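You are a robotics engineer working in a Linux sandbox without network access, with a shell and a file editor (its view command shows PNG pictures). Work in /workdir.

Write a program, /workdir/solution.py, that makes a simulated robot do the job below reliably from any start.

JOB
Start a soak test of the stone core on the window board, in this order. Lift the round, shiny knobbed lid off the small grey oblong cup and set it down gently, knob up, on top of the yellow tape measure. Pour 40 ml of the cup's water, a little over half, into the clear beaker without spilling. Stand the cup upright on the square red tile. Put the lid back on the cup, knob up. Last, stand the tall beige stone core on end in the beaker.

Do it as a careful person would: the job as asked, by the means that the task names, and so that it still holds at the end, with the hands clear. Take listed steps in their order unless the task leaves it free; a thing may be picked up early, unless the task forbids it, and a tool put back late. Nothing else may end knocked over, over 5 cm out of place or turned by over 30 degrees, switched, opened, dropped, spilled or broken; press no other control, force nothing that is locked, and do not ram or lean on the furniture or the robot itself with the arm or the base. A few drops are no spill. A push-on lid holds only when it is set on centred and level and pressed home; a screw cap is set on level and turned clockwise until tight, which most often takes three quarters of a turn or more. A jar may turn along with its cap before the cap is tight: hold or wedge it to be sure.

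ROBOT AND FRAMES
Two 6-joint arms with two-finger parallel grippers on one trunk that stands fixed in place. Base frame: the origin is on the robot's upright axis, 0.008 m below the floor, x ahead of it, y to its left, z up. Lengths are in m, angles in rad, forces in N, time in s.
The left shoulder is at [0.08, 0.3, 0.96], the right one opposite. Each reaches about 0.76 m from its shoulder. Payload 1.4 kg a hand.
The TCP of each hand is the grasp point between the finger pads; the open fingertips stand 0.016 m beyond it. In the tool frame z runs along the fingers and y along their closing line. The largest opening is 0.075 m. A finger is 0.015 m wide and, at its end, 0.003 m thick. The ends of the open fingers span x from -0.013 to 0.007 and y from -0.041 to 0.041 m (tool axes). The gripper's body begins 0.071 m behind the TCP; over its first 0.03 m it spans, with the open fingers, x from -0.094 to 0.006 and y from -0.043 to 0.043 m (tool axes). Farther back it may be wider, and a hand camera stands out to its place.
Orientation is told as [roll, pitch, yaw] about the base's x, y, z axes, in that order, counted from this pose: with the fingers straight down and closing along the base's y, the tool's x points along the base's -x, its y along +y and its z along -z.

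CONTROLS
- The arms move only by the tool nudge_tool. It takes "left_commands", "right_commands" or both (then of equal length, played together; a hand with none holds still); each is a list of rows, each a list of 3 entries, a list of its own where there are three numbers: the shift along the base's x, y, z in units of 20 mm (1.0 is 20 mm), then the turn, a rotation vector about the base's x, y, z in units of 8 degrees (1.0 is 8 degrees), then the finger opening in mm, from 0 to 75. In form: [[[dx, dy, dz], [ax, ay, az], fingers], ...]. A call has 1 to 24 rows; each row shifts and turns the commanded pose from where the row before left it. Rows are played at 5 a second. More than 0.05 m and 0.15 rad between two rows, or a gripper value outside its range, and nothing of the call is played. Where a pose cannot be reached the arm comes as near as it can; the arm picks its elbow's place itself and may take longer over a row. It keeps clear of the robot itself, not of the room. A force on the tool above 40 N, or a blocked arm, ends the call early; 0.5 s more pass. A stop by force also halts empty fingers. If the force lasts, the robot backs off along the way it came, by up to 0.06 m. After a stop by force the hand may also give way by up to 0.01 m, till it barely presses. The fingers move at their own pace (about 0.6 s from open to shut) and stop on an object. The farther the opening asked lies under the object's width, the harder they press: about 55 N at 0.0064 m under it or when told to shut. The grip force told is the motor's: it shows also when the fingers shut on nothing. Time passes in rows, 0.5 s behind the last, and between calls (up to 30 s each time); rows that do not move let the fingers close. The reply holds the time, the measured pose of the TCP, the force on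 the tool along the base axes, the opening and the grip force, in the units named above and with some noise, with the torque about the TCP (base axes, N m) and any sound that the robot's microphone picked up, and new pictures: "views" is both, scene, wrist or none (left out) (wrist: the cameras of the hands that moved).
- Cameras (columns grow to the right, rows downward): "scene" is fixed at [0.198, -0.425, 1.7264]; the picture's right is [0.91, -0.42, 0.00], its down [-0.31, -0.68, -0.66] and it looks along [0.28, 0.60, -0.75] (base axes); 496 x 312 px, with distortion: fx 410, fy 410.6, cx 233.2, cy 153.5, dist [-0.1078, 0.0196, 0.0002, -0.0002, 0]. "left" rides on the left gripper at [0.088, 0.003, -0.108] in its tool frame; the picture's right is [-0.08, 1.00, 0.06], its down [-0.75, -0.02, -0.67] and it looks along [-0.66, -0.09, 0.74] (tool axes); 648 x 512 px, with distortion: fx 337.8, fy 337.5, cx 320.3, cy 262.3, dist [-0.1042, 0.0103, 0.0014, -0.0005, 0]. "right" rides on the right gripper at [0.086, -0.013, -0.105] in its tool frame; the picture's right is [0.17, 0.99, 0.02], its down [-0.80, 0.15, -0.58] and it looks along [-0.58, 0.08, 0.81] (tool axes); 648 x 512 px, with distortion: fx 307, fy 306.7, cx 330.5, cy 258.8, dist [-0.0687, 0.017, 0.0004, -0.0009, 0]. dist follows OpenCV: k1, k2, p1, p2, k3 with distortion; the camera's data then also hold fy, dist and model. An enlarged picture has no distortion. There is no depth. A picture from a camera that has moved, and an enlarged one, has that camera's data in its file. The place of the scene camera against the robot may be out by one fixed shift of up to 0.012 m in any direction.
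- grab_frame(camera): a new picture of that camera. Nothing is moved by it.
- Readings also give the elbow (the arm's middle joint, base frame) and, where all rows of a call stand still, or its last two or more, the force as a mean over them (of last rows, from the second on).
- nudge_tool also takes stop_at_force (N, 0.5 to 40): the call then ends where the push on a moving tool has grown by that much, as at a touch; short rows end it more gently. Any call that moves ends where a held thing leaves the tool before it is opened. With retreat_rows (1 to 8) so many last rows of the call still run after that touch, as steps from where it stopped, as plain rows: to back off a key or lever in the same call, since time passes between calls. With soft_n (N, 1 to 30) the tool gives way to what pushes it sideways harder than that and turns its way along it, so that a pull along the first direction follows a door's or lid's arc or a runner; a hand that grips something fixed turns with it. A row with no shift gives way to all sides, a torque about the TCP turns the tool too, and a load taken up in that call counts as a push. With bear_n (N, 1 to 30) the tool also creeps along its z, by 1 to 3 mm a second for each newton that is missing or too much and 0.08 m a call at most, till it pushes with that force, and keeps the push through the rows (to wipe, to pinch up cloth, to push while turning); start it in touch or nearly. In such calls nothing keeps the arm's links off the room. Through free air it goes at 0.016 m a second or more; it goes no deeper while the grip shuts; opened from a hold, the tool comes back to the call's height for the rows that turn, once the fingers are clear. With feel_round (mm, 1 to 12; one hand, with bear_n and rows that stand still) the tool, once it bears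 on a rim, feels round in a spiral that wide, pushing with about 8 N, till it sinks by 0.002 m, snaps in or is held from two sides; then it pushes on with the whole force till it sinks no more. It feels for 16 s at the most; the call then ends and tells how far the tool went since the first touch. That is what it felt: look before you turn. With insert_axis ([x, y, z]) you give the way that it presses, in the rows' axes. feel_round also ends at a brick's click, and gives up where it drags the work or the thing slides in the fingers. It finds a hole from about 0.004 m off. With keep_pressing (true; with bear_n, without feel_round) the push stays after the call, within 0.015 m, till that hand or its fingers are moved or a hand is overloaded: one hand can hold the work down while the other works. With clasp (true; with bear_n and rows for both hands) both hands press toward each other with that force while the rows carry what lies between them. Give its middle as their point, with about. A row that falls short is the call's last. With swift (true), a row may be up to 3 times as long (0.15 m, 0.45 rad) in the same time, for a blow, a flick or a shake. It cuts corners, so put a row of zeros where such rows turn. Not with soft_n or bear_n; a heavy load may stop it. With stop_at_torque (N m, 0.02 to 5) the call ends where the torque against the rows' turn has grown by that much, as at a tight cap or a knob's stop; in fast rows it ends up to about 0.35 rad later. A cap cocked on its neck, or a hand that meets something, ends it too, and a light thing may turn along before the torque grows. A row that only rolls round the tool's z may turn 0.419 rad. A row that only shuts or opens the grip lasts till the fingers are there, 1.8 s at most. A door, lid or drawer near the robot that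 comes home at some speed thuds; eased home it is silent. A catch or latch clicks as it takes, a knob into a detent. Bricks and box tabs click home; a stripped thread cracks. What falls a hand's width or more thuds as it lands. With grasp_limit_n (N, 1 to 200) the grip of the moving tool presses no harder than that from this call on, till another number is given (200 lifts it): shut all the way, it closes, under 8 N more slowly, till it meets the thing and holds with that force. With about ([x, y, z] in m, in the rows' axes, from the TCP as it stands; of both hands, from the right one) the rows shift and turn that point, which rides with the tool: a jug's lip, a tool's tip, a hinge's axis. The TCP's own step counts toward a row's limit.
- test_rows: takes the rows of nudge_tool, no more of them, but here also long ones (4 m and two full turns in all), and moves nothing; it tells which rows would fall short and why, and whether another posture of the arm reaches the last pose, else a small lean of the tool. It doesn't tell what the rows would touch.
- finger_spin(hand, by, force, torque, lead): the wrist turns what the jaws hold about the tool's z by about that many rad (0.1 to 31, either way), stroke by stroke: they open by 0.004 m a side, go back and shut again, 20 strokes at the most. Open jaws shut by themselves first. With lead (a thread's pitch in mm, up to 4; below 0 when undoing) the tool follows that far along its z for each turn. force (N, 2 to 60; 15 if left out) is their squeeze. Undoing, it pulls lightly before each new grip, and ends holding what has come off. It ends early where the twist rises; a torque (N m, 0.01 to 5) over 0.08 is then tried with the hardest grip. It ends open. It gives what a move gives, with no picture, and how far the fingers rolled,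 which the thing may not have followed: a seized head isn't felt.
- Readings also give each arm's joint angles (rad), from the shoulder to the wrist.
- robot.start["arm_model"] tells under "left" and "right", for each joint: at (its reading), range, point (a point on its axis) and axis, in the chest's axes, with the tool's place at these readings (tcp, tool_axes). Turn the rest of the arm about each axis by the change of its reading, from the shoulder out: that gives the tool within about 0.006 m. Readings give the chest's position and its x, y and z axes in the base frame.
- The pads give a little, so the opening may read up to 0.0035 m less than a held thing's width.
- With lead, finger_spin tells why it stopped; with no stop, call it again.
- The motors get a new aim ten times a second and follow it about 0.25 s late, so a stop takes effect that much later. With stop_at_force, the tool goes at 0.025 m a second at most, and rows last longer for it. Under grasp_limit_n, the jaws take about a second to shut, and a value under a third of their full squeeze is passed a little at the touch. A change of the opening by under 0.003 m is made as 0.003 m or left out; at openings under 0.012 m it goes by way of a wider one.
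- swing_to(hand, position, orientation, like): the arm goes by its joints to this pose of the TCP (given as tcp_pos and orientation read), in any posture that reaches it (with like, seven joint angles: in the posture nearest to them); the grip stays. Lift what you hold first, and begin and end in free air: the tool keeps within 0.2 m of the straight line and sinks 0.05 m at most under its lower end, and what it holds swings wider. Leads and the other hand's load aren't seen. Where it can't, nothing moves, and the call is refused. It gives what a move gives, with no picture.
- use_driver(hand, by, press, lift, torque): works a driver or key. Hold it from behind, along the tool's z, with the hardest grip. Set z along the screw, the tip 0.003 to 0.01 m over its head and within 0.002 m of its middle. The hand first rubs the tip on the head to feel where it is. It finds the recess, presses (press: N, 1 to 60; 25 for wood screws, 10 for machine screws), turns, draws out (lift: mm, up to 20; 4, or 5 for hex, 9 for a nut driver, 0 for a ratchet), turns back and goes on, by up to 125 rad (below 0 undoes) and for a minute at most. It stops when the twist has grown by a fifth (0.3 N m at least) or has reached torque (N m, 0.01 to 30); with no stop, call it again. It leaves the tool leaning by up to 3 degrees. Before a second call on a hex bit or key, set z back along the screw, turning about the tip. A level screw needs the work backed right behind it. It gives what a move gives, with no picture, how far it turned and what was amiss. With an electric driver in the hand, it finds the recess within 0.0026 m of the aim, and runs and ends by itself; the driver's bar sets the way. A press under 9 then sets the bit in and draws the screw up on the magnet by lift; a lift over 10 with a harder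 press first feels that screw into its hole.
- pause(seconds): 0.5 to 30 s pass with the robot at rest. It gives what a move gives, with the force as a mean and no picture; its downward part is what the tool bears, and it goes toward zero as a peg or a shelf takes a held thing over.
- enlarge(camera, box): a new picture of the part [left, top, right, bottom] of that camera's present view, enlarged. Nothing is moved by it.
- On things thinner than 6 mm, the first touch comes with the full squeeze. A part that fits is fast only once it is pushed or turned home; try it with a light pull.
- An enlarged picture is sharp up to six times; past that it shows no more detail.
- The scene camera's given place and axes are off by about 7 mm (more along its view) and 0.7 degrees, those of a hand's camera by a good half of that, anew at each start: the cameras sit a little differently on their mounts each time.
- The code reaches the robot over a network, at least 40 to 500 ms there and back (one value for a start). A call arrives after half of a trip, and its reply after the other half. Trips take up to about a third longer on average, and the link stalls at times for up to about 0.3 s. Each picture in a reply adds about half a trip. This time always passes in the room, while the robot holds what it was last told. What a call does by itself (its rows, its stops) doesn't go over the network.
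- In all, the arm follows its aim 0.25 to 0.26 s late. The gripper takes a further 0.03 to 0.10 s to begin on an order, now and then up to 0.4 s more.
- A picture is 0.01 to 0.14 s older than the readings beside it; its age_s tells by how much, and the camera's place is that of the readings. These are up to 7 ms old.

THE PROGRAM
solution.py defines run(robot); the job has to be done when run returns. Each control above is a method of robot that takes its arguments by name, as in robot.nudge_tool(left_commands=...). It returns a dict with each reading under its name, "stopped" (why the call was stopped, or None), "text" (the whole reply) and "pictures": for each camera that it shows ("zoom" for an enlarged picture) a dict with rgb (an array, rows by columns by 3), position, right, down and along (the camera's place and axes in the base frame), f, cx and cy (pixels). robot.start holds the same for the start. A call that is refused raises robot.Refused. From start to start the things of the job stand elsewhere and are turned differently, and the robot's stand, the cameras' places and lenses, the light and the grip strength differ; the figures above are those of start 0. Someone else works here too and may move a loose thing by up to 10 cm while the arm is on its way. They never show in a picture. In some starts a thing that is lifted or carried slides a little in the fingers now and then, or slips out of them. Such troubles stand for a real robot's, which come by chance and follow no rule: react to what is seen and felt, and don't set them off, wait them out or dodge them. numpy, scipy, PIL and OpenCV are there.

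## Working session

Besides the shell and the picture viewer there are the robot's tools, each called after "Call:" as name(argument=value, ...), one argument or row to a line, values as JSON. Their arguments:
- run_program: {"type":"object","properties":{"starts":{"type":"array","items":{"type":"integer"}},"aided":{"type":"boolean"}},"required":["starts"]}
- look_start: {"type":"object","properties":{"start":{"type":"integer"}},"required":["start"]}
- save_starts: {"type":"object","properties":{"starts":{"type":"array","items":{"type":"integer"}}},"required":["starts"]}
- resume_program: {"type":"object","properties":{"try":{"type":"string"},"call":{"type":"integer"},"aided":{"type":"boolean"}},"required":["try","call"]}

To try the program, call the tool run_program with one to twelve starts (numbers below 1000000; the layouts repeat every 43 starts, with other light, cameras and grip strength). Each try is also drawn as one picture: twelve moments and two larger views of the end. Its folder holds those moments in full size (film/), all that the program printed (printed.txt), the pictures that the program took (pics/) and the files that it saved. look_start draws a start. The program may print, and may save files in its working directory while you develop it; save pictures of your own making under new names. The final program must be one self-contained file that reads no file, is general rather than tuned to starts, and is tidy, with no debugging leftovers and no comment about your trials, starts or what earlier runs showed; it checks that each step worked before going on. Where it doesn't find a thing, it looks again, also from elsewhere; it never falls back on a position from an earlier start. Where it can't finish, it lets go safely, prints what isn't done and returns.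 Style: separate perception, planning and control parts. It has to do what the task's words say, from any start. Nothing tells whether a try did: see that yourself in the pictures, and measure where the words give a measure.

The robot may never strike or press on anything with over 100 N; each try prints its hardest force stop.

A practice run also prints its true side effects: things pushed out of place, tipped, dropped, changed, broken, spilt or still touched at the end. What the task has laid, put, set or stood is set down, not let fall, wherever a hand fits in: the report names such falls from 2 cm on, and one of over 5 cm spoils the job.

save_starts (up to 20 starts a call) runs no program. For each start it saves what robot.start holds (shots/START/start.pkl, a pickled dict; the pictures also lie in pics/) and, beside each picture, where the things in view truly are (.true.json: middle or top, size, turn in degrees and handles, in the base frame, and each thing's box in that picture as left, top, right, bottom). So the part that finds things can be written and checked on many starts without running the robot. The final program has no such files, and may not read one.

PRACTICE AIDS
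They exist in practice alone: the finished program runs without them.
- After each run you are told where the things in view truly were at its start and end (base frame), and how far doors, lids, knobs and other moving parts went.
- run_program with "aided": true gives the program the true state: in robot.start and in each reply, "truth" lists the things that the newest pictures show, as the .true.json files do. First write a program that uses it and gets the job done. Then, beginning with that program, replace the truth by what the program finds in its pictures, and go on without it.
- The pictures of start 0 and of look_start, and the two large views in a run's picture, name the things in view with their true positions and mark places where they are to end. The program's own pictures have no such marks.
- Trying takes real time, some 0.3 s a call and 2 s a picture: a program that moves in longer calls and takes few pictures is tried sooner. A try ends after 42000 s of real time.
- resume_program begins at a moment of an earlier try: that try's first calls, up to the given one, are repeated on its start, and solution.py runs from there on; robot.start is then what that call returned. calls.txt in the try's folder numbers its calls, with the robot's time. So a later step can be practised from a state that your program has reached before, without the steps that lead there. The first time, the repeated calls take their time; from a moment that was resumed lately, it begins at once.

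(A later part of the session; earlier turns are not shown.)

```bash
cd /workdir && cat src/70_arm* src/75_hand*
```

```text
# ======================================================================================
# Control: one arm
# ======================================================================================

BRISK, STEADY, SLOW, GENTLE = 0.18, 0.12, 0.06, 0.02
ROW_TIME = 0.2


class Arm:
    """Moves a hand to true poses, in spite of its soft joints and their friction."""

    # How far each joint sags under a load (rad per N m), and rests short of its command: always
    # (rad), and besides by a share of its sag.
    SOFTNESS = np.array([0.0125] * 3 + [0.1] * 3)
    LAG = np.array([0.004, 0.007, 0.008, 0.006, 0.0055, 0.004])
    DRAG = np.array([0, 0.12, 0.16, 0.05, 0.05, 0])
    LEVERS = np.array([0.2, 0.2, 0.2, 0.15, 0.15, 0.15])

    def __init__(self, robot, side):
        self.robot, self.side = robot, side
        self.errors = ArmErrors(Linkage(robot.start, side))
        self.opening, self.load, self.lost = WIDE_OPEN, 0.0, False
        self.way, self.trim, self.blocks = np.zeros(6), np.zeros(6), []
        self._read(robot.start)
        self.command = self.aim = self.posture.tool
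        self.mount = inv(self.posture.tool) @ camera_pose(robot.start["pictures"][side])
        self.view = View(robot.start["pictures"][side], self.errors, self.posture)

    @property
    def tool(self):
        """The tool's true pose."""
        return self.errors.true_tool(self.posture)

    def picture(self):
        """A new view from the hand's camera."""
        picture = self.robot.grab_frame(camera=self.side)["pictures"][self.side]
        self._note(camera_pose(picture) @ inv(self.mount), self.posture.opening)
        self.view = View(picture, self.errors, self.posture)
        return self.view

    def close_up(self, points):
        """An enlarged view of the part of the last picture that shows some points."""
        pixels = self.view.project(points)
        corners = np.clip([pixels.min(0) - 10, pixels.max(0) + 10], 0, self.view.lens.size - 1)
        reply = self.robot.enlarge(camera=self.side, box=corners.astype(int).ravel().tolist())
        return View(reply["pictures"]["zoom"], self.errors, self.posture)

    def follow(self, path, speed):
        """Move along true tool poses, setting off and arriving softly."""
        path = np.r_[line(self.aim, path[0])[:-1], path]
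        joints, steps = self._joints(path), step_between(path[:-1], path[1:])
        effort = np.max([norm(steps[:, :3], axis=1), 0.25 * norm(steps[:, 3:], axis=1),
                         (self.LEVERS * abs(np.diff(joints, axis=0))).max(1)], axis=0)
        run = np.r_[0, np.cumsum(effort + 1e-9)]
        rows = np.arange(int(np.ceil(run[-1] / speed / ROW_TIME)) + 2)
        pace = np.minimum(np.minimum(rows + 1, len(rows) - rows - 0.5), 3)
        marks = run[-1] * np.cumsum(pace) / pace.sum()
        self._play(np.column_stack([np.interp(marks, run, each) for each in joints.T]))

    def move(self, goal, speed=SLOW):
        """Move straight to a true tool pose."""
        self.follow(goal[None], speed)

    def swing(self, goal):
        """Swing round the arm's base to a true tool pose."""
        self.follow(arc(self.aim, goal, self.errors.linkage.base), BRISK)

    def fold(self, goal):
        """Draw the hand straight in first, and only then swing it round to a pose."""
        base = self.errors.linkage.base
        angle = bearing(self.aim[:3, 3] - base) - bearing(goal[:3, 3] - base)
        self.follow(arc(pose(base, about(2, angle)) @ shifted(goal, -base), goal, base), BRISK)

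    def settle(self, goal, tolerance, point=(0, 0, 0)):
        """Work a point of the tool to where it belongs at a pose close by."""
        if norm(self.tool[:3, 3] - self.aim[:3, 3]) > 0.02:
            raise Trouble(f"something holds up the {self.side} hand")
        wanted = self._joints(goal)
        for _ in range(5):
            if norm(apply(self.tool, point) - apply(goal, point)) < tolerance:
                return
            miss = wanted - self._joints(self.tool)
            turning = (miss * self.way < 0) & (abs(miss) > 0.002)
            moved = wanted - self._joints(self.aim)
            self.trim = self.trim + np.where(turning, 0.3, 0.9) * (miss - moved)
            self.way, self.aim = np.where(turning, np.sign(miss), self.way), goal
            self._play([wanted])

    def set_fingers(self, opening, **options):
        """Open or shut the fingers, and wait for them."""
        self.opening = opening
        self._send(self._holding_command()[None], **options)

    def bear(self, load):
        """Take up a load (kg) on the spot, or hand it over."""
        loads = np.linspace(self.load, load, 2 + int(abs(load - self.load) / 0.2))[1:]
        self.load = load
        self._play([self._joints(self.aim)] * len(loads), loads)

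    def weigh(self):
        """Work out the load from how far the joints give."""
        joints = self.posture.joints
        given = joints - self.errors.nominal.inverse(self.command)[0] + self.LAG * self.way
        sag = self._sag(joints) - self.DRAG * abs(self._sag(joints)) * self.way
        self.load = max(given @ sag / (sag @ sag), 0)

    def _sag(self, joints):
        return self.SOFTNESS * self.errors.nominal.torques(joints, 1.0, np.zeros(4))

    def _joints(self, tools):
        return self.errors.linkage.inverse(tools)[0]

    def _read(self, reply):
        rotation = Rotation.from_euler("xyz", reply[self.side + "_orientation"]).as_matrix()
        self._note(pose(reply[self.side + "_tcp_pos"], rotation @ FINGERS_DOWN),
                   reply[self.side + "_opening"])

    def _note(self, tool, opening):
        joints = self.errors.nominal.inverse(tool)[0]
        self.posture = Posture(tool, joints, opening, self.load, self.way)

    def _play(self, joints, loads=()):
        """Go through true joint angles, one set to a row."""
        commands, last = [], self._joints(self.aim)
        for angles, load in zip_longest(joints, loads, fillvalue=self.load):
            self.way = np.clip(self.way + (angles - last) / 0.002, -1, 1)
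            self.trim, last = self.trim * np.exp(-norm(angles - last) / 0.3), angles
            sag = load * self._sag(angles)
            commands.append(angles - self.errors.offsets(angles, load, self.way) - sag
                            + (self.LAG + self.DRAG * abs(sag)) * self.way + self.trim)
        self.aim = self.errors.linkage.forward(last)[0]
        self._send(self.errors.nominal.forward(np.array(commands))[0])

    def _send(self, commands, **options):
        rows = []
        for step in step_between(np.r_[[self.command], commands[:-1]], commands):
            parts = 1 + int(max(norm(step[:3]) / 0.049, norm(step[3:]) / 0.147))
            rows += parts * [[(step[:3] / parts / 0.02).tolist(),
                              (step[3:] / parts / (8 * DEG)).tolist(), 1000 * self.opening]]
        self.command = commands[-1]
        for first in range(0, len(rows), 24):
            reply = self.robot.nudge_tool(
                **{self.side + "_commands": rows[first:first + 24]}, **options)
            self._read(reply)
            self._check(reply)

    def _check(self, reply):
        """If a call was cut short, take up the arm's present pose as its aim."""
        stopped = reply["stopped"]
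        if stopped or "out of reach" in reply["text"]:
            self.command = self.posture.tool if stopped else self._holding_command()
            self.aim, self.trim = self.tool, np.zeros(6)
            self.lost = "left the tool" in (stopped or "")
            if not self.lost:
                self.blocks.append(self.posture.joints)
            raise Trouble(f"the {self.side} arm stopped: {stopped or 'a pose was out of reach'}")

    def _holding_command(self):
        joints = self.posture.joints
        return self.errors.nominal.forward(joints - self.load * self._sag(joints))[0]
# ======================================================================================
# Control: looking, taking, pouring and setting down
# ======================================================================================

def expect(thing, before):
    """Make sure that a thing still stands where it was."""
    if thing.missing or norm(thing.foot - before[:3, 3]) > 0.012:
        raise Trouble(f"the {thing.name} isn't where it was")


class Hand(Arm):
    """An arm at work on the board.

    The grip is the held thing's pose in the tool frame; slid is how far that has changed.
    """

    MOST_SLIDE = 0.012

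    def __init__(self, robot, side):
        super().__init__(robot, side)
        self.scene = self.held = self.grasps = self.grip = None
        self.slid = 0.0

    def planner(self, laden=True):
        cargo = apply(self.grip, self.held.shape.skin) if self.held and laden else NO_CARGO
        opening = max(self.opening, self.posture.opening)
        return Planner(self, self.scene, self.held, opening, cargo)

    def go(self, goal):
        """Go to a pose round whatever is in the way."""
        if norm(step_between(self.aim, goal)) > 1e-3:
            self.follow(self.planner().route(self.aim, goal), STEADY if self.held else BRISK)

    def look(self):
        """Take a picture and learn from it; gives the things that it showed."""
        view = self.picture()
        self._feel_grip()
        if self.held:
            grip = seat(view, self.held, self.grip)
            if grip is None:
                self.slid += self.MOST_SLIDE
            else:
                self.slid += norm((inv(grip) - inv(self.grip))[:3, 3])
                self.grip = grip
            self.held.pose = view.tool @ self.grip
        return self.scene.update(view, self.held)

    def _feel_grip(self):
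        thing = self.held
        if thing and (self.lost or self.posture.opening < self.grasps.width - 0.012):
            thing.pose, thing.missing = self.tool @ self.grip, True
            thing.foot[2] = self.scene.board.height
            self.held, self.load, self.lost = None, 0.0, False
            raise Trouble(f"the {thing.name} slipped out of the fingers")

    def _expect_firm(self):
        if self.slid >= self.MOST_SLIDE:
            raise BadGrip(f"the {self.held.name} has slid in the fingers")

    def face(self, thing, near, suits=None):
        """Go where the camera shows a thing, close to a pose; suits may rule out camera places."""
        tools = np.r_[[near], viewpoints(self, (thing.foot + thing.top) / 2, bool(self.held))]
        camera = self.view.carried_to(np.eye(4))
        cargo = self.held.solids(self.grip) if self.held else []
        points = apply(thing.pose, thing.shape.corners)
        seen, eyes = camera.sees(apply(inv(tools), points), cargo), apply(tools, camera.eye)
        lifted = np.broadcast_to(points + 0.003 * UP, (*seen.shape, 3))
        for solid in self.scene.screens(thing, self.held, self.scene.lid):
            seen &= ~solid.hides(eyes[:, None], lifted)
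        shown = seen.mean(1) * (suits(eyes) if suits else 1)
        for eye in thing.poor_eyes:
            shown *= np.where(norm(eyes - eye, axis=1) < 0.05, 0.5, 1)
        self.go(self.planner().outlook(tools, shown, near))

    def inspect(self, thing, near):
        """Look whether a thing still stands where it is thought to."""
        before = thing.pose
        self.face(thing, near)
        if thing not in self.look():
            thing.missing = True
        expect(thing, before)

    def search(self, thing, points):
        """Look for a missing thing at each of the points, each time from a new place."""
        for point in points:
            if thing.missing:
                thing.poor_eyes.append(self.view.eye)
                with suppress(Trouble):
                    self.face(replace(thing, pose=pose(point), shape=SEARCHED), self.aim)
                    self.look()
        if thing.missing:
            raise (BadGrip if self.held else Trouble)(f"the {thing.name} can't be found")

    def measure_water(self, least=0.0):
        """Look into the standing cup; gives the volume of its water."""
        cup, low = self.scene.cup, HOLLOW.waterline(0.008)

        def suits(eyes):
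            shown = HOLLOW.shows(apply(inv(cup.pose), eyes)[:, None], low).mean(1)
            return np.minimum(shown / 0.35, 1)

        before = cup.pose
        self.face(cup, self.aim, suits)
        self.look()
        expect(cup, before)
        volume = gauge(self.close_up(apply(cup.pose, cup.shape.corners)), cup)
        if volume <= least:
            cup.poor_eyes.append(self.view.eye)
            raise Trouble("the water in the cup doesn't show")
        return volume

    def take(self, move):
        """Grasp a thing and lift it."""
        thing, hold, self.grasps = move.thing, move.hold, move.grasps

        def goal():
            return turned_like(thing, hold.frame) @ hold.grasp

        self.opening = self.grasps.opening
        self.go(backed(goal()))
        if thing not in self.look() and not thing.missing:
            self.inspect(thing, self.aim)
            self.go(backed(goal()))
        expect(thing, hold.frame)
        approach = line(backed(goal(), STAND_OFF - 0.015), shifted(goal(), 0.001 * UP))
        if not Planner(self, self.scene, thing, self.opening).allows(approach):
            raise Trouble(f"there is no room for the hand at the {thing.name}")
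        self.follow(approach, SLOW)
        self.look()
        expect(thing, hold.frame)
        self.settle(goal(), 0.0025)
        self.set_fingers(0.0, grasp_limit_n=self.grasps.force)
        if abs(self.posture.opening - self.grasps.width) > 0.005:
            raise Trouble(f"the fingers missed the {thing.name}")
        self.grip = squared(inv(self.tool) @ turned_like(thing, hold.frame), hold.grasp)
        self.held, self.slid, self.lost = thing, 0.0, False
        self._lift(high=move.place.base is not None)

    def _lift(self, high):
        thing, origin = self.held, Place(spot=self.held.pose)
        self.bear(thing.mass)
        self.move(shifted(self.aim, LIFT * UP))
        self.weigh()
        self.look()
        if high and self.slid < self.MOST_SLIDE:
            self._rise()
            self.look()
        if self.slid >= self.MOST_SLIDE:
            self.put(origin)
            raise Trouble(f"the {thing.name} slid in the fingers")

    def _rise(self):
        """Lift the held thing straight up to the height at which it is carried."""
        low = self.scene.beaker.top[2] + 0.02 - (self.aim @ self.grip)[2, 3]
        self._toward(shifted(self.aim, max(low, 0) * UP))

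    def _toward(self, goal):
        """Move straight toward a pose, as far as the arm reaches."""
        path = line(self.aim, goal)
        within_reach = np.cumprod(self.errors.linkage.inverse(path[1:])[1] > 0.03).sum()
        self.follow(path[:1 + within_reach], SLOW)

    def _expect_clear(self, cost, task):
        """Make sure that a task with the held thing can be done."""
        if np.isinf(cost):
            lost_sight = any(thing.missing for thing in self.scene.things)
            raise (Trouble if lost_sight else BadGrip)(f"the hand has no room to {task}")

    def put(self, place):
        """Set the held thing down softly, let go, and make sure that it stands there."""
        thing, base = self.held, place.base
        hold = self.planner(False).hold(place.frames(thing), inv(self.grip)[None], rise=place.rise)
        self._expect_clear(hold.cost, f"set the {thing.name} down")

        def goal(rise):
            return pose(place.point + rise * UP, hold.frame[:3, :3]) @ inv(self.grip)

        if base:
            with suppress(NoOutlook):
                self.inspect(base, goal(place.rise + 0.015))
        self.go(goal(place.rise))
        for rise in (0.105, 0.065, 0.008) if place.inside else (0.007,):
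            before = base and base.pose
            self.move(goal(rise))
            self.look()
            if base:
                expect(base, before)
                self.settle(goal(rise), 0.002, self.grip[:3, 3])
        self.move(goal(-0.003), GENTLE)
        self.let_go()
        self.inspect(thing, self.aim)
        if not place.holds(thing):
            raise Trouble(f"the {thing.name} doesn't stand well in its place")

    def let_go(self):
        """Hand the weight over to what is underneath, open the fingers and draw them back."""
        thing, self.held = self.held, None
        self.bear(0.0)
        thing.pose = self.tool @ self.grip
        self.set_fingers(self.grasps.opening)
        self.move(backed(self.aim))

    def back_off(self):
        """After trouble, get clear of the things nearby."""
        with suppress(Trouble):
            self._feel_grip()
        if self.held:
            self._rise()
        else:
            if not self.opening:
                self.set_fingers(self.grasps.opening)
            self._toward(backed(self.aim))

    def pour(self, water, keep):
        """Tilt the cup over the beaker till it keeps only so much of its water."""
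        beaker = self.scene.beaker
        way, cost = self.planner().pour(beaker, inv(self.grip))
        self._expect_clear(cost, "tilt the cup over the beaker")

        def tools(tilts):
            return pouring(beaker, *way, tilts) @ inv(self.grip)

        def tilt_for(capacity):
            return HOLLOW.tilt_for(capacity, way[0])

        self.inspect(beaker, tools(0))
        self._expect_firm()
        self.go(tools(0))
        before, tilt, last = beaker.pose, tilt_for(water.left) - 9 * DEG, tilt_for(keep)
        done = [tools(np.linspace(0, tilt, 12))]
        try:
            self.follow(done[-1], STEADY)
            self.look()
            expect(beaker, before)
            self.settle(tools(tilt), 0.005)
            more, water.left = last - tilt - 3 * DEG, None
            for _ in range(5):
                done.append(tools(np.linspace(tilt, tilt + more, 6)))
                self.follow(done[-1], GENTLE)
                self.look()
                tilt += more
                more = last - tilt_for(HOLLOW.capacity(self.held.pose[:3, :3]))
                if more < 0.4 * DEG:
                    break
            self.robot.pause(seconds=1)
        finally:
            if self.held and not self.lost:
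                self.follow(np.vstack(done)[::-1], STEADY)
```

```bash
cd /workdir && cat src/90_job*
```

```text
# ======================================================================================
# The job
# ======================================================================================

def station(x, y, z, pitch, heading, roll=0):
    """A tool pose, with its angles in degrees."""
    return pose([x, y, z], aimed(pitch * DEG, heading * DEG, roll * DEG))


# Where the hands rest, and the poses from which each first looks over the board.
RESTS = {"left": station(0.23, 0.43, 1.06, 25, 41), "right": station(0.2, -0.45, 1.06, 25, -51)}
TOURS = {
    "left": [station(0.30, 0.30, 1.08, 25, -5, -10), station(0.34, 0.18, 1.07, 30, -65, -60),
             station(0.39, 0.26, 1.17, 40, -5, -80), station(0.30, 0.20, 1.07, 30, 20, -30),
             station(0.25, 0.13, 1.14, 35, -25, -20), station(0.37, 0.09, 1.08, 40, 20, 70),
             station(0.30, 0.28, 1.07, 30, 40, 70), station(0.38, 0.04, 1.08, 30, -40, 80)],
    "right": [station(0.22, -0.16, 1.1, 28, 45), station(0.34, -0.02, 1.1, 30, 25, -40),
              station(0.33, 0.0, 1.15, 36, 60, 10), station(0.36, -0.08, 1.09, 30, 75, 60)]}


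@dataclass
class Water:
    """The cup's water at first and now; None where it has yet to be measured."""
    full: float = None
    left: float = None


class Job:
    """The steps in their order. A step that goes wrong is taken up again from how things stand."""

    TRIES = 8
    SHORTFALL = 5 * ML

    def __init__(self, robot):
        self.left, self.right = self.hands = [Hand(robot, side) for side in ("left", "right")]
        self.hand, self.scene, self.water = self.left, None, Water()

    def run(self):
        steps = [(self.survey, "find the things"),
                 (self.lid_aside, "set the lid on the tape measure"),
                 (self.dose, "pour 40 ml into the beaker and stand the cup on the tile"),
                 (self.lid_back, "put the lid back on the cup"),
                 (self.core_in, "stand the core in the beaker"),
                 (self.confirm, "check that all still stands in its place")]
        while steps and self.attempt(steps[0][0]):
            print("Done:", steps.pop(0)[1])
        self.attempt(self.withdraw)
        for _, words in steps:
            print("NOT done:", words)

    def attempt(self, step):
        for _ in range(self.TRIES):
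            try:
                step()
                return True
            except Trouble as trouble:
                print("Trouble:", trouble)
                remedies = {BadGrip: self.set_aside, NoPlan: self.look_over}
                with suppress(Trouble):
                    remedies.get(type(trouble), self.hand.back_off)()
        return False

    def survey(self):
        """Bring the hands up clear of the board, and look over it with the left one."""
        self.right.fold(RESTS["right"])
        if self.left.aim[2, 3] < 1:
            self.left.move(station(0.29, 0.3, 1.06, 18, 0), BRISK)
        views = self.tour(self.left)
        self.scene = self.left.scene = Scene(Board(views, 0.85))
        self.left.aim = self.left.tool
        self.scene.discover(views)
        for view in views[::3]:
            self.scene.board.align(view, self.scene.screens())
        self.search()

    def lid_aside(self):
        self.bring(self.scene.lid, Place(self.scene.tape))

    def dose(self):
        """Pour, stand the cup on the tile, and check by the water that is left in it."""
        water = self.water
        for _ in range(4):
            pour = water.full is None or water.left is not None
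            self.bring(self.scene.cup, Place(self.scene.tile), pour)
            water.left = self.measure_water()
            print(f"Poured {(water.full - water.left) / ML:.1f} ml of {water.full / ML:.1f} ml.")
            if water.full - water.left > DOSE - self.SHORTFALL:
                return
        raise Trouble("too little water was poured")

    def lid_back(self):
        self.bring(self.scene.lid, Place(self.scene.cup))

    def core_in(self):
        self.bring(self.scene.core, Place(self.scene.beaker, inside=True))

    def confirm(self):
        """Look at the cup once more, and put right what has been moved meanwhile."""
        cup, on_tile = self.scene.cup, Place(self.scene.tile)
        self.search()
        if not self.hand.held:
            self.use(self.left)
            self.hand.inspect(cup, self.hand.aim)
        if not on_tile.holds(cup):
            self.lid_aside()
            self.bring(cup, on_tile)
        self.lid_back()
        self.core_in()

    def bring(self, thing, place, pour=False):
        """Move a thing to its place, after any moves that have to make way for that."""
        self.search()
        for _ in range(4):
            if self.hand.held is not thing:
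                self.set_aside()
                if place.holds(thing) and not pour:
                    return
                move = Tactics(self.scene, self.hands).next_move(thing, place, pour)
                if move.place is place and pour and self.water.full is None:
                    self.water.full = self.water.left = self.measure_water(1.3 * DOSE)
                self.use(move.arm)
                self.hand.take(move)
                if move.place is not place:
                    self.hand.put(move.place)
                    continue
            if pour:
                if self.water.full is None or self.hand.grasps is not GRASPS[CUP][0]:
                    raise BadGrip("the cup wasn't taken up for pouring")
                self.hand.pour(self.water, self.water.full - DOSE)
            self.hand.put(place)
            return
        raise Trouble(f"the {thing.name} can't be got at")

    def measure_water(self, least=0.0):
        """The water in the cup, as this hand sees it, or else the other one."""
        with suppress(NoOutlook):
            return self.hand.measure_water(least)
        self.use(self.right if self.hand is self.left else self.left)
        return self.hand.measure_water(least)

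    def set_aside(self):
        """Set down what the hand holds, on a free spot."""
        if self.hand.held:
            self.hand.put(Tactics(self.scene, self.hands).parking(self.hand))

    def use(self, hand):
        """Let the other hand rest, and get this one ready."""
        if hand is not self.hand:
            self.rest()
            self.hand = hand
        if hand.scene is None:
            views = self.tour(hand)
            screens = self.scene.screens()
            if not any(self.scene.board.align(view, screens, 80) for view in views):
                raise Trouble(f"the {hand.side} hand's camera doesn't show the board")
            for reach, view in product((25, 8), views):
                self.scene.board.align(view, screens, reach)
            hand.scene, hand.aim = self.scene, hand.tool

    @staticmethod
    def tour(hand):
        views = []
        for goal in TOURS[hand.side]:
            hand.swing(goal)
            views.append(hand.picture())
        calibrate_mount(views)
        return views

    def look_over(self):
        """Look at each thing once more."""
        self.use(self.left)
        for thing in self.scene.things:
            with suppress(Trouble):
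                self.hand.inspect(thing, self.hand.aim)

    def search(self):
        """Look for missing things: at their last place, and then ever farther from it."""
        board = self.scene.board
        spots = apply(board.frame, np.column_stack(grid(0.13, np.arange(0.2, 0.8, 0.11), 0)))
        for thing in self.scene.things:
            if thing.missing:
                self.use(self.hand if self.hand.held else self.left)
                nearest_first = spots[np.argsort(norm(spots - thing.foot, axis=1))]
                self.hand.search(thing, [[*thing.foot[:2], board.height], *nearest_first])

    def rest(self):
        if self.hand.scene:
            self.hand.go(RESTS[self.hand.side])
        else:
            self.hand.swing(RESTS[self.hand.side])

    def withdraw(self):
        """Empty the hand and get it clear; failing that, take things to be where last seen."""
        try:
            self.set_aside()
            self.rest()
        except Trouble:
            for thing in self.scene.things if self.scene else []:
                thing.missing = False
            raise


def run(robot):
    Job(robot).run()
```

```bash
cd /workdir && cat src/25_things* src/40_finding*
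```

```text
# ======================================================================================
# Models of the things
# ======================================================================================

def ring(height, half_length, half_width=None, radius=None, count=40):
    """A level circle, or a level oblong with round corners."""
    half_width, radius = half_width or half_length, radius or half_length
    angles = (np.arange(count) + 0.5) * 2 * np.pi / count
    outward = np.c_[np.cos(angles), np.sin(angles)]
    corners = np.sign(outward) * [half_length - radius, half_width - radius]
    return np.c_[corners + radius * outward / np.cos(np.pi / count), np.full(count, height)]


def edge_points(edges, spacing):
    """Points, tangents and shades along groups of straight edges, each (begins, ends, shade).

    The shade is 1 if an edge is lighter on its right, -1 if on its left, 0 if that isn't known.
    """
    begins, ends = (np.vstack([group[k] for group in edges]) for k in (0, 1))
    shades = np.concatenate([np.full(len(group[0]), group[2]) for group in edges])
    lengths = norm(ends - begins, axis=1)
    run = np.cumsum(lengths)
    places = np.arange(spacing / 2, lengths.sum(), spacing)
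    edge = np.searchsorted(run, places)
    tangents = (ends - begins)[edge] / lengths[edge, None]
    return ends[edge] - (run[edge] - places)[:, None] * tangents, tangents, shades[edge]


class Shape:
    """A thing's form, with the origin in the middle of its foot and x along its length.

    Each convex part is a stack of rings (mm). Lines are rings that show from above besides the
    parts' contours, each with its shade: 1 if it is lighter outside. Marks are the rings that
    the thing is first spotted by. The bulk is the room that it takes, if more than its parts.
    """

    def __init__(self, parts, lines, marks, bulk=None, size=1.0):
        self.parts, self.lines, self.marks, self.bulk, self.size = parts, lines, marks, bulk, size
        self.meshes = [self.rings(part) for part in parts]
        self.hulls = [self.rings(part, 12).reshape(-1, 3) for part in bulk or parts]
        self.corners = np.vstack(self.hulls)
        self.skin = skin(self.corners, 0.03)
        self.height = self.corners[:, 2].max()
        self.round = len(marks[0]) == 2

    def rings(self, rows, count=40):
        return np.array([ring(*np.multiply(row, self.size / 1000), count=count) for row in rows])

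    def scaled(self, size):
        return Shape(self.parts, self.lines, self.marks, self.bulk, size)

    def outline(self, eye):
        """Points, tangents and shades of the edges that show from the eye."""
        edges = [(*pair, 0) for mesh in self.meshes for pair in self._contour(mesh, eye)]
        edges += [(line, np.roll(line, -1, 0), shade)
                  for line, shade in zip(self.rings(self.lines), self.lines.values())
                  if eye[2] > line[0, 2]]
        return edge_points(edges, 0.0025)

    @staticmethod
    def _contour(mesh, eye):
        beside = np.roll(mesh, -1, 1)
        normals = np.cross((beside - mesh)[1:], np.diff(mesh, axis=0))
        facing = (normals * (eye - mesh[1:])).sum(-1) > 0
        bands = np.vstack([eye[2] < mesh[0, :, 2], facing, eye[2] > mesh[-1, :, 2]])
        level, rising = bands[1:] != bands[:-1], facing != np.roll(facing, 1, 1)
        return (mesh[level], beside[level]), (mesh[:-1][rising], mesh[1:][rising])


LID = Shape([[(0.3, 33.7), (4, 34), (6.5, 28), (8.5, 6)], [(9, 4), (17, 4)],
             [(17.4, 5), (19.5, 9.4), (25, 9.4), (27, 6)]], {(4.2, 33.7): -1}, [(4, 34)])
KNOB = Shape(LID.parts[1:], {}, LID.marks)
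CUP = Shape([[(0, 39.3, 19.3, 5), (1.5, 42.7, 22.7, 8.3), (5, 44.2, 24.2, 9.8),
              (73.8, 50, 30, 11), (75, 49.2, 29.2, 10.2)]],
            {(74.7, 47.5, 27.5, 8.5): 1}, [(75, 48.7, 28.7, 10)])
BEAKER = Shape([[(0, 37.4), (89.5, 41)]],
               {(89.5, 37.5): 1, (89.5, 41): -1, (2.6, 35.1): -1}, [(89.5, 39.2), (2.6, 35.1)])
CORE = Shape([[(0, 27), (2.7, 27.7), (142.5, 27.7), (145, 25.2)]], {}, [(143, 27.3)])
TILE = Shape([[(0, 75, 75, 3), (17, 75, 75, 3), (19.5, 73, 73, 3)]], {}, [(18, 74.5, 74.5, 3)])
TAPE = Shape([[(21.2, 26, 17.1, 4.7), (25.6, 34.6, 25.7, 12.2), (34.3, 38, 29.1, 15.9),
               (39.3, 38, 29.1, 15.9), (48, 34.6, 25.7, 12.2), (52.5, 26, 17.1, 4.7)]],
             {(53.6, 13.7, 13.7, 1): 0}, [(53.6, 13.7, 13.7, 1), (42, 37.5, 28.7, 14)],
             [[(0, 30, 22, 6), (9, 39, 30, 15), (39.3, 38, 29.1, 15.9), (48, 34.6, 25.7, 12.2),
               (52, 26, 17.1, 4.7)]], 1.04)
SEARCHED = Shape([[(0, 80), (90, 80)]], {}, [(0, 80)])
BEAKER_FLOOR = 0.003


@dataclass(eq=False)
class Thing:
    """A thing of the job. While it is missing, its pose is where it was last seen.

    It counts as seen where its outline has the least support. Its mass is in kg. Its poor eyes
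    are the camera places from which it didn't show well.
    """
    name: str
    shape: Shape
    least: float
    mass: float = 0.0
    pose: np.ndarray = field(default_factory=pose)
    missing: bool = True
    poor_eyes: list = field(default_factory=list)

    @property
    def foot(self):
        return self.pose[:3, 3]

    @property
    def top(self):
        return apply(self.pose, self.shape.height * UP)

    @contextmanager
    def supposed(self, frame):
        """Let it stand elsewhere for a while, in thought."""
        self.pose, real = frame, self.pose
        try:
            yield
        finally:
            self.pose = real

    def solids(self, frame=None):
        """Its parts, where it stands or at another pose."""
        return [Solid(apply(self.pose if frame is None else frame, hull))
                for hull in self.shape.hulls]


class Hollow:
    """The inside of the cup, in the cup's frame."""

    FLOOR, RIM, SLOPE = 0.003, 0.075, 0.084
    # Water stops running while it still stands this high over the lip.
    MENISCUS = 0.002

    def __init__(self):
        self.rim = self.waterline(self.RIM)
        self.mouth = Solid(np.r_[self.rim - 0.01 * UP, self.rim + 0.01 * UP])

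    def waterline(self, level):
        inward = (self.RIM - level) * self.SLOPE
        return ring(level, 0.0475 - inward, 0.0275 - inward, 0.0085 - inward / 5)

    def volume(self, level, up=UP):
        """The volume under a level, which is counted along the direction that is up."""
        floor = self.waterline(self.FLOOR)
        begins, ends = np.r_[floor, floor], np.r_[self.rim, np.roll(floor, 1, 0)]
        first, second = begins @ up - level, ends @ up - level
        cut = first * second < 0
        shares = first[cut] / (first - second)[cut]
        wet = np.r_[floor[floor @ up < level], begins[cut] + shares[:, None] * (ends - begins)[cut]]
        return ConvexHull(wet, qhull_options="QJ").volume if cut.any() else 0.0

    def capacity(self, rotation):
        """What the cup keeps when it is tilted like this."""
        up = rotation[2]
        return self.volume(min((self.rim @ up).min() + self.MENISCUS, 0.9 * self.RIM * up[2]), up)

    def tilt_for(self, capacity, side):
        """How far the cup has to be tilted toward a side of its own to keep only so much."""
        return brentq(lambda tilt: self.capacity(about(1, tilt) @ about(2, -side)) - capacity,
                      25 * DEG, 88 * DEG, xtol=1e-4)

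    def shows(self, eye, points):
        """Whether points in it show through its mouth."""
        rise = np.maximum(eye[..., 2:], self.RIM + 1e-3) - points[..., 2:]
        crossings = points + (eye - points) * (self.RIM - points[..., 2:]) / rise
        return self.mouth.distance(crossings) < -0.002


HOLLOW = Hollow()
# ======================================================================================
# Perception: finding the things
# ======================================================================================

def stencil(mark, yaw):
    """The grain of a turned ring, to lay over the overhead grain."""
    corners = mark @ about(2, yaw).T
    points, tangents, _ = edge_points([(corners, np.roll(corners, -1, 0), 0)], 0.0005)
    half = int(abs(corners[:, :2]).max() / COARSE.step) + 3
    columns, rows = np.round(points[:, :2] / COARSE.step).astype(int).T + half
    directions = doubled(tangents).mean(0) - doubled(tangents)
    image = np.zeros((2 * half + 1, 2 * half + 1, 2), np.float32)
    np.add.at(image, (rows, columns), directions / len(points))
    return cv2.GaussianBlur(image, (0, 0), 0.6)


def spot(shape, views, foot, area, count):
    """The likeliest poses of an upright shape with its foot at a height, by its marks."""
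    yaws = [0] if shape.round else np.arange(0, 180, 7.5) * DEG
    scores = np.zeros((len(yaws), *area.shape), np.float32)
    for mark in shape.rings(shape.marks):
        edges = cv2.split(overhead_grain(views, foot + mark[0, 2]))
        for score, yaw in zip(scores, yaws):
            for image, kernel in zip(edges, cv2.split(stencil(mark, yaw))):
                score += cv2.filter2D(image, -1, kernel, borderType=cv2.BORDER_CONSTANT)
    best = scores.max(0)
    rows, columns = np.nonzero(area & (best == cv2.dilate(best, np.ones((9, 9)))))
    return [pose(COARSE.places(np.array([columns[k], rows[k]]), foot),
                 about(2, yaws[scores[:, rows[k], columns[k]].argmax()]))
            for k in np.argsort(-best[rows, columns])[:count]]


def gauge(view, cup):
    """How much water stands in the upright cup, by the highest clear waterline in a view."""
    freedoms = np.diag([0.001, 0.001, 0.001, 0.002, 0.002, 0.01])
    frame = OutlineFitter(cup.shape.outline, [view], freedoms).refine(cup.pose).pose
    levels, scores = np.arange(HOLLOW.FLOOR + 0.001, 0.6 * HOLLOW.RIM, 0.0002), []
    for level in levels:
        corners = HOLLOW.waterline(level)
        points, tangents, shades = edge_points([(corners, np.roll(corners, -1, 0), -1)], 0.001)
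        seen = HOLLOW.shows(apply(inv(frame), view.eye), points) & view.sees(apply(frame, points))
        scores.append(0)
        if seen.sum() >= 15:
            outline = apply(frame, points[seen]), tangents[seen] @ frame[:3, :3].T, shades[seen]
            probe = EdgeProbe(view, outline, 4)
            telling = probe.slopes(cup.foot, np.eye(6)[[2]])[:, 0]**2
            scores[-1] = np.average(probe.nearest(np.zeros(seen.sum()), 1.2)[1], weights=telling)
    peaks = find_peaks(scores, height=max(0.2, 0.6 * max(scores)), prominence=0.05)[0]
    return HOLLOW.volume(levels[peaks[-1]]) if len(peaks) else 0.0


def slides(view, shape, grip, count):
    """The likeliest poses of a shape that has slid far between the fingers."""
    def score(frame):
        points, tangents, _ = shape.outline(apply(inv(frame), view.eye))
        points, tangents = apply(frame, points), tangents @ frame[:3, :3].T
        return len(points) and np.mean(
            sample(edges, view.project(points)[None]) * doubled(view.normals(points, tangents)))

    edges, up = grain(view.tones, 4), grip[:3, 2]
    ahead, down, tilt = grid(np.arange(-0.018, 0.019, 0.006), np.arange(-0.012, 0.029, 0.004),
                             np.arange(-24, 25, 4) * DEG)
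    moved = shifted(grip, np.outer(ahead, np.cross([0, 1, 0], up)) - np.outer(down, up))
    return sorted(pose(rotation=about(1, tilt)) @ moved, key=score)[-count:]


def seat(view, thing, grip):
    """A held thing's pose in the tool frame: as it was, unless a view shows that it slid.

    None if it doesn't show near there.
    """
    view, shape = view.carried_to(np.eye(4)), thing.shape
    freedoms = np.diag([0.004, 0.0005, 0.004, 0.015, 0.06, 0.015])
    freedoms[3:, :3] = np.cross(freedoms[3:, 3:], grip[:3, 3])
    fitter = OutlineFitter(shape.outline, [view], freedoms)
    fit = fitter.fit(grip)
    if fit.merit < 0.4:
        far = max(map(fitter.fit, slides(view, shape, grip, 8)), key=lambda each: each.merit)
        fit = far if far.merit > fit.merit + 0.13 else fit
    if fit.merit < (0.15 if shape is LID else 0.25):
        return None
    points = shape.outline(apply(inv(grip), view.eye))[0]
    shift = view.project(apply(fit.pose, points)) - view.project(apply(grip, points))
    return fit.pose if norm(np.median(shift, 0)) > 3 else grip


class Scene:
    """The things on the board, kept up to date from every view."""

    def __init__(self, board):
        self.board = board
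        self.tile = Thing("tile", TILE, 0.85)
        self.core = Thing("core", CORE, 0.7, mass=0.68)
        self.tape = Thing("tape measure", TAPE, 0.64)
        self.beaker = Thing("beaker", BEAKER, 0.48)
        self.lid = Thing("lid", LID, 0.6, mass=0.09)
        self.cup = Thing("cup", CUP, 0.55, mass=0.16)
        self.things = [self.lid, self.cup, self.tape, self.core, self.beaker, self.tile]

    def screens(self, *ignored):
        """What may hide a thing."""
        return [solid for thing in self.things
                if not (thing.missing or thing in ignored or thing is self.beaker)
                for solid in thing.solids()]

    def obstacles(self, *ignored):
        """What a hand has to keep clear of. A missing thing may stand anywhere near its place."""
        frame, tall = self.board.frame, (-0.4, 0.9)
        left = max(apply(inv(frame) @ thing.pose, thing.shape.corners)[:, 1].max()
                   for thing in self.things)
        board = box((-0.005, 0.5), (0, 1.4), (-0.4, 0))
        window = box((BOARD_DEPTH, 0.6), (0, 1.4), tall)
        reveal = np.r_[box([0.06], (-0.7, 0.03), tall), box([0.3], (-0.7, 0.14), tall)]
        clutter = box((0.02, 0.3), (left + 0.005, 1.4), (0, 0.27))
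        solids = [Solid(apply(frame, part)) for part in (board, window, reveal, clutter)]
        for thing in self.things:
            if thing.missing:
                around = np.r_[ring(0, 0.13, count=12), ring(thing.shape.height, 0.13, count=12)]
                solids.append(Solid(thing.foot + around))
            elif thing not in ignored:
                solids += thing.solids()
        return solids

    def discover(self, views):
        """Find all things in views from all round, and the size of the tape measure."""
        for thing in [self.beaker, *self.things, *self.things]:
            if thing.missing:
                self.find(thing, views)
        fits = {}
        for self.tape.shape in map(TAPE.scaled, np.arange(0.94, 1.13, 0.015)):
            fits[self.tape.shape] = self._fitter(self.tape, views).refine(self._grounded(self.tape))
        self.tape.shape = max(fits, key=lambda shape: fits[shape].score)
        self.tape.pose = fits[self.tape.shape].pose

    def find(self, thing, views):
        """Look for a thing all over the board; tell whether it was found."""
        fitter = self._fitter(thing, views)
        if thing is not self.core and not self.beaker.missing:
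            # The beaker's edges mustn't pass for those of something behind it.
            fitter.screens += self.beaker.solids()
        area = self.board.covers(COARSE.plane(self.board.height), 0.005)
        fits = [fitter.refine(frame) for foot in self._footings(thing)
                for frame in spot(thing.shape, views, foot, area, 3)]
        fits = [fit for fit in fits if fit.shown > 0.5 and fit.support > thing.least]
        if thing is self.lid:
            knob = self._fitter(replace(thing, shape=KNOB), views)
            fits = [fit for fit in fits if knob.refine(fit.pose).support > 0.45]
        if fits:
            thing.pose, thing.missing = max(fits, key=lambda fit: fit.score).pose, False
        return bool(fits)

    def update(self, view, held=None):
        """Learn from a new view; gives the things that it showed."""
        self.board.align(view, self.screens())
        seen = [thing for thing in self.things if thing is not held and self.check(thing, view)]
        off = self.lid.foot - self.tape.top
        if not self.lid.missing and self.lid is not held and abs(off[2]) < 0.002:
            # The tape measure hardly shows under the lid, which marks its place instead.
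            self.tape.pose = shifted(self.tape.pose, off * (norm(off) > 0.025))
            self.tape.missing = False
        return seen

    def check(self, thing, view):
        """Follow a thing in a view; tell whether it was seen."""
        if thing.missing:
            return self.find(thing, [view])
        fit = self._fitter(thing, [view]).fit(self._grounded(thing))
        # A far or low view tells little about how far off a thing stands.
        sight = thing.foot - view.eye
        doubt = 1 - min(0.5 * sight[2] / (sight @ sight), 1, key=abs)**2
        away = about(2, bearing(sight))[:, 0]
        frame = shifted(fit.pose, doubt * away * (away @ (thing.foot - fit.pose[:3, 3])))
        in_place = norm(frame[:3, 3] - thing.foot) < 0.007
        least = thing.least - in_place * (0.12 + doubt * max(thing.least - 0.5, 0))
        if fit.shown > (0.3 if in_place else 0.5) and fit.support > least:
            if fit.shown > 0.36:
                thing.pose = frame
            return True
        thing.missing = fit.shown > 0.5
        return thing.missing and self.find(thing, [view])

    def _fitter(self, thing, views):
        freedoms = np.diag([0.005, 0.005, 0.0003, 0, 0, 0 if thing.shape.round else 0.08])
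        return OutlineFitter(thing.shape.outline, views, freedoms, self.screens(thing))

    def _footings(self, thing):
        """The heights at which a thing may stand."""
        tile, cup = TILE.height, CUP.height
        rises = {self.lid: [cup, self.tape.shape.height, tile + cup, 0, tile],
                 self.cup: [0, tile], self.core: [0, BEAKER_FLOOR]}
        return self.board.height + np.array(rises.get(thing, [0]))

    def _grounded(self, thing):
        """A thing's pose, set upright on the nearest footing."""
        footings = self._footings(thing)
        foot = footings[abs(footings - thing.foot[2]).argmin()]
        return pose([*thing.foot[:2], foot], about(2, bearing(thing.pose[:3, 0])))
```

```bash
cd /workdir && cat dev/hyb.py dev/watch.py tmp/x1.py dev/dry.py dev/spy.py dev/ed.py; cat tmp/kk.sh
```

```text
# replays a recorded run up to call _UPTO with the program's own logic, then goes on live
class _Hybrid:
    def __init__(s,robot):
        f=open('/workdir/runs/%s/rec.pkl'%_TRY,'rb')
        def it():
            while True:
                x=_pk.load(f)
                if x[0]!='joints': yield x
        s.it=it(); s.start=next(s.it)[2]; s.n=0; s.robot=robot; s.Refused=robot.Refused
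    def __getattr__(s,name):
        def call(**k):
            s.n+=1
            if s.n>_UPTO: return getattr(s.robot,name)(**k)
            a,b,c=next(s.it); assert a==name,(s.n,a,name); return c
        return call
_run=run
def run(robot): _run(_Hybrid(robot))
_TRY,_UPTO='017_start0',88
import sys as _sys; _sys.path.insert(0,'/workdir/dev'); import util as _u
_IMS=[]
def _observer(self):
    r=self.robot
    r.swing_to(hand='right',position=[.33,-.15,1.06],orientation=[0,-35*DEG,45*DEG])
    r.swing_to(hand='right',position=[.39,-.04,.935],orientation=[0,-38*DEG,48*DEG])
    p=r.grab_frame(camera='right')['pictures']['right']; u=_u.proj(p,[.55,.135,.945]); _IMS.append(_u.flip(p['rgb']))
    box=[int(u[0]-95),int(u[1]-75),int(u[0]+95),int(u[1]+75)]
    def shot(tag,n=1):
        for k in range(n):
            im=_u.flip(r.enlarge(camera='right',box=box)['pictures']['zoom']['rgb']); cv2.putText(im,'%s %.1f'%(tag,lean(self.tool@self.grip)/DEG),(3,25),0,.9,(255,0,0),2); _IMS.append(im)
        _pk.dump(_IMS,open('ims.pkl','wb')); _u.sheet(_IMS,4,'/workdir/tmp/a.png',.6)
    return shot
def _pour(self, water, keep):
    beaker = self.scene.beaker
    way, cost = self.planner().pour(beaker, inv(self.grip))
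    tools=lambda tilts: pouring(beaker, *way, tilts) @ inv(self.grip)
    self.inspect(beaker, tools(0)); shot=_observer(self); self.go(tools(0))
    self.follow(tools(np.linspace(0,46*DEG,12)),STEADY); shot('ready'); a=46
    for b in (53,56,59,62.5):
        self.follow(tools(np.linspace(a,b,6)*DEG),GENTLE); a=b; shot('at'); self.robot.pause(seconds=.5); shot('+1')
    self.robot.pause(seconds=.5); shot('+2');  self.robot.pause(seconds=.5); shot('+3')
    raise SystemError
Hand.pour=_pour
def _dry(self,water,keep):
    beaker=self.scene.beaker
    way,cost=self.planner().pour(beaker,inv(self.grip)); _say('== dry pour',way/DEG,cost)
    if np.isinf(cost): raise BadGrip('no pour')
    t=pouring(beaker,*way,0)@inv(self.grip); self.inspect(beaker,t); self._expect_firm(); self.go(t); self.look(); water.left=None; water.full+=DOSE
Hand.pour=_dry
import pickle as _pk, time as _tm, traceback as _tb
cv2.setNumThreads(1)
np.set_printoptions(precision=1,suppress=True,linewidth=220)
_LOG=open('trace.txt','w'); _REC=open('rec.pkl','wb'); _ST=dict(n=0,t=0,pic=0,truth={},job=None)
def _say(*a): print('[%d %.0fs]'%(_ST['n'],_ST['t']),*a,file=_LOG,flush=True)
class _Spy:
    def __init__(s,robot): s.robot=robot; s.start=robot.start; s.Refused=robot.Refused; _pk.dump(('start',{},dict(robot.start)),_REC)
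    def __getattr__(s,name):
        def call(**k):
            r=getattr(s.robot,name)(**k); _ST['n']+=1; _ST['t']=r.get('time_s',_ST['t']); _pk.dump((name,k,dict(r)),_REC); _REC.flush()
            for t in r.get('truth') or []:
                o=_ST['truth'].get(t['name']); _ST['truth'][t['name']]=t; j=_ST['job']
                held=[_N[h.held.name] for h in j.hands if h.held]
                if o and not o.get('held') and t['name'] not in held and norm(np.subtract(t['centre'],o['centre']))>.004: _say('!! TRUE MOVE',t['name'],o['centre'],t['centre'],t.get('tilt'))
                t['held']=t['name'] in held
            if r.get('stopped'): _say('!! STOPPED',r['stopped'],[l for l in r['text'].split('\n') if not l.startswith(('left','right','chest'))])
            elif 'leant' in r.get('text','') or 'out of reach' in r.get('text','') or 'sound' in r.get('text',''): _say('!! TEXT',[l for l in r['text'].split('\n') if not l.startswith(('left','right','chest'))])
            return r
        return call
_N={'lid':'plug','cup':'gauging cup','tape measure':'tape measure','core':'stone core','beaker':'test beaker','tile':'lifted quarry tile'}
def _wrap(cls,name,after):
    f=getattr(cls,name)
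    def g(self,*a,**k):
        r=f(self,*a,**k); after(self,r,*a,**k); return r
    setattr(cls,name,g)
def _announce(cls,name):
    f=getattr(cls,name)
    def g(self,*a,**k):
        _say('>>',getattr(self,'side',''),name,*[getattr(x,'thing',x).name for x in a if isinstance(x,(Thing,Move))],'cpu %.0f'%_tm.process_time())
        try: return f(self,*a,**k)
        except Trouble as e: _say('!! TROUBLE in',name,e); raise
    setattr(cls,name,g)
for _n in 'take put pour measure_water inspect back_off let_go'.split(): _announce(Hand,_n)
def _sent(self,r,c,**k):
    e=step_between(self.aim,self.tool); q=self.errors.nominal.inverse(self.command)[0]
    _say('   mv',self.side[0],len(c),'at',np.int32(self.aim[:3,3]*1000),'err',e[:3]*1000,e[3:]/DEG,'open %.1f'%(1000*self.posture.opening))
    _pk.dump(('joints',dict(side=self.side,n=len(c),cmd=q,read=self.posture.joints,way=self.way,trim=self.trim,load=self.load,t=_ST['t']),{}),_REC)
_wrap(Arm,'_send',_sent)
_FITS=[]
_wrap(OutlineFitter,'fit',lambda self,r,frame:_FITS.append((self.outline,r,frame)))
def _looked(self,seen):
    o=[]
    H=[x for x in _FITS if self.held and x[0]==self.held.shape.outline]
    if len(H)>1: b=max(H,key=lambda x:x[1].merit); _FITS[:len(H)]=[H[0]]+[(b[0],b[1],H[0][2])]*(b is not H[0])
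    for ol,f,fr in _FITS:
        for t in self.scene.things:
            if ol==t.shape.outline and f.shown>.2: o.append('%s%s %d/%d %s%s'%('H:' if t is self.held else '+' if t in seen else '?' if t.missing else '.',t.name[:4],100*f.shown,100*f.support,(f.pose-fr)[:3,3]*1000,step_between(fr,f.pose)[3:]/DEG if t is self.held else ''))
    _FITS.clear(); _say('   look',*o)
    if _ST['truth']:
        o=[]
        for t in seen+[self.held]*bool(self.held):
            T=_ST['truth'].get(_N[t.name])
            if T: o.append('%s %s%s'%(t.name[:4],np.int32(np.round(((t.foot+t.top)/2-T['centre'])*1000)),' tilt %.1f/%d'%(lean(t.pose)/DEG,T['tilt']) if t is self.held else ''))
        _say('     vs truth',*o)
_wrap(Hand,'look',_looked)
_al=Board.align
def _align(self,view,*a):
    t=view.tool; ok=_al(self,view,*a); e=step_between(t,view.tool)
    if not ok or norm(e[:3])>.0007: _say('     align',ok,e[:3]*1000,e[3:]/DEG)
    return ok
Board.align=_align
_wrap(Tactics,'next_move',lambda self,m,*a:_say('== move',m.arm.side,m.thing.name,'to',m.place.base.name if m.place.base else 'spot','pitch %.0f cost %.1f'%(180-lean(m.hold.grasp)/DEG,m.cost)))
_wrap(Hand,'measure_water',lambda self,v,*a:_say('== water %.1f'%(v/ML)))
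def run(robot):
    try:
        _ST['job']=j=Job(_Spy(robot)); j.run()
    except Exception: _say(_tb.format_exc()); print(_tb.format_exc()[-500:])
    _say('end cpu %.0f'%_tm.process_time())
def sub(f,a,b):
    import glob
    f=glob.glob('/workdir/src/'+f+'*')[0] if '/' not in f else f
    s=open(f).read(); assert s.count(a)==1,(f,s.count(a),a); open(f,'w').write(s.replace(a,b))
export OMP_NUM_THREADS=1; cd /workdir
python3 tmp/kin.py "list($1)[::2]" > tmp/k0.txt 2>&1 & python3 tmp/kin.py "list($1)[1::2]" > tmp/k1.txt 2>&1; wait
cat tmp/k0.txt tmp/k1.txt | sort -n | grep -v "^[0-9]* sim [0-9]*s cpu [0-9]*s \(([a-z ]*) \)\?L:lid L:cup L:lid L:core$" | cut -c1-${2:-170}
```

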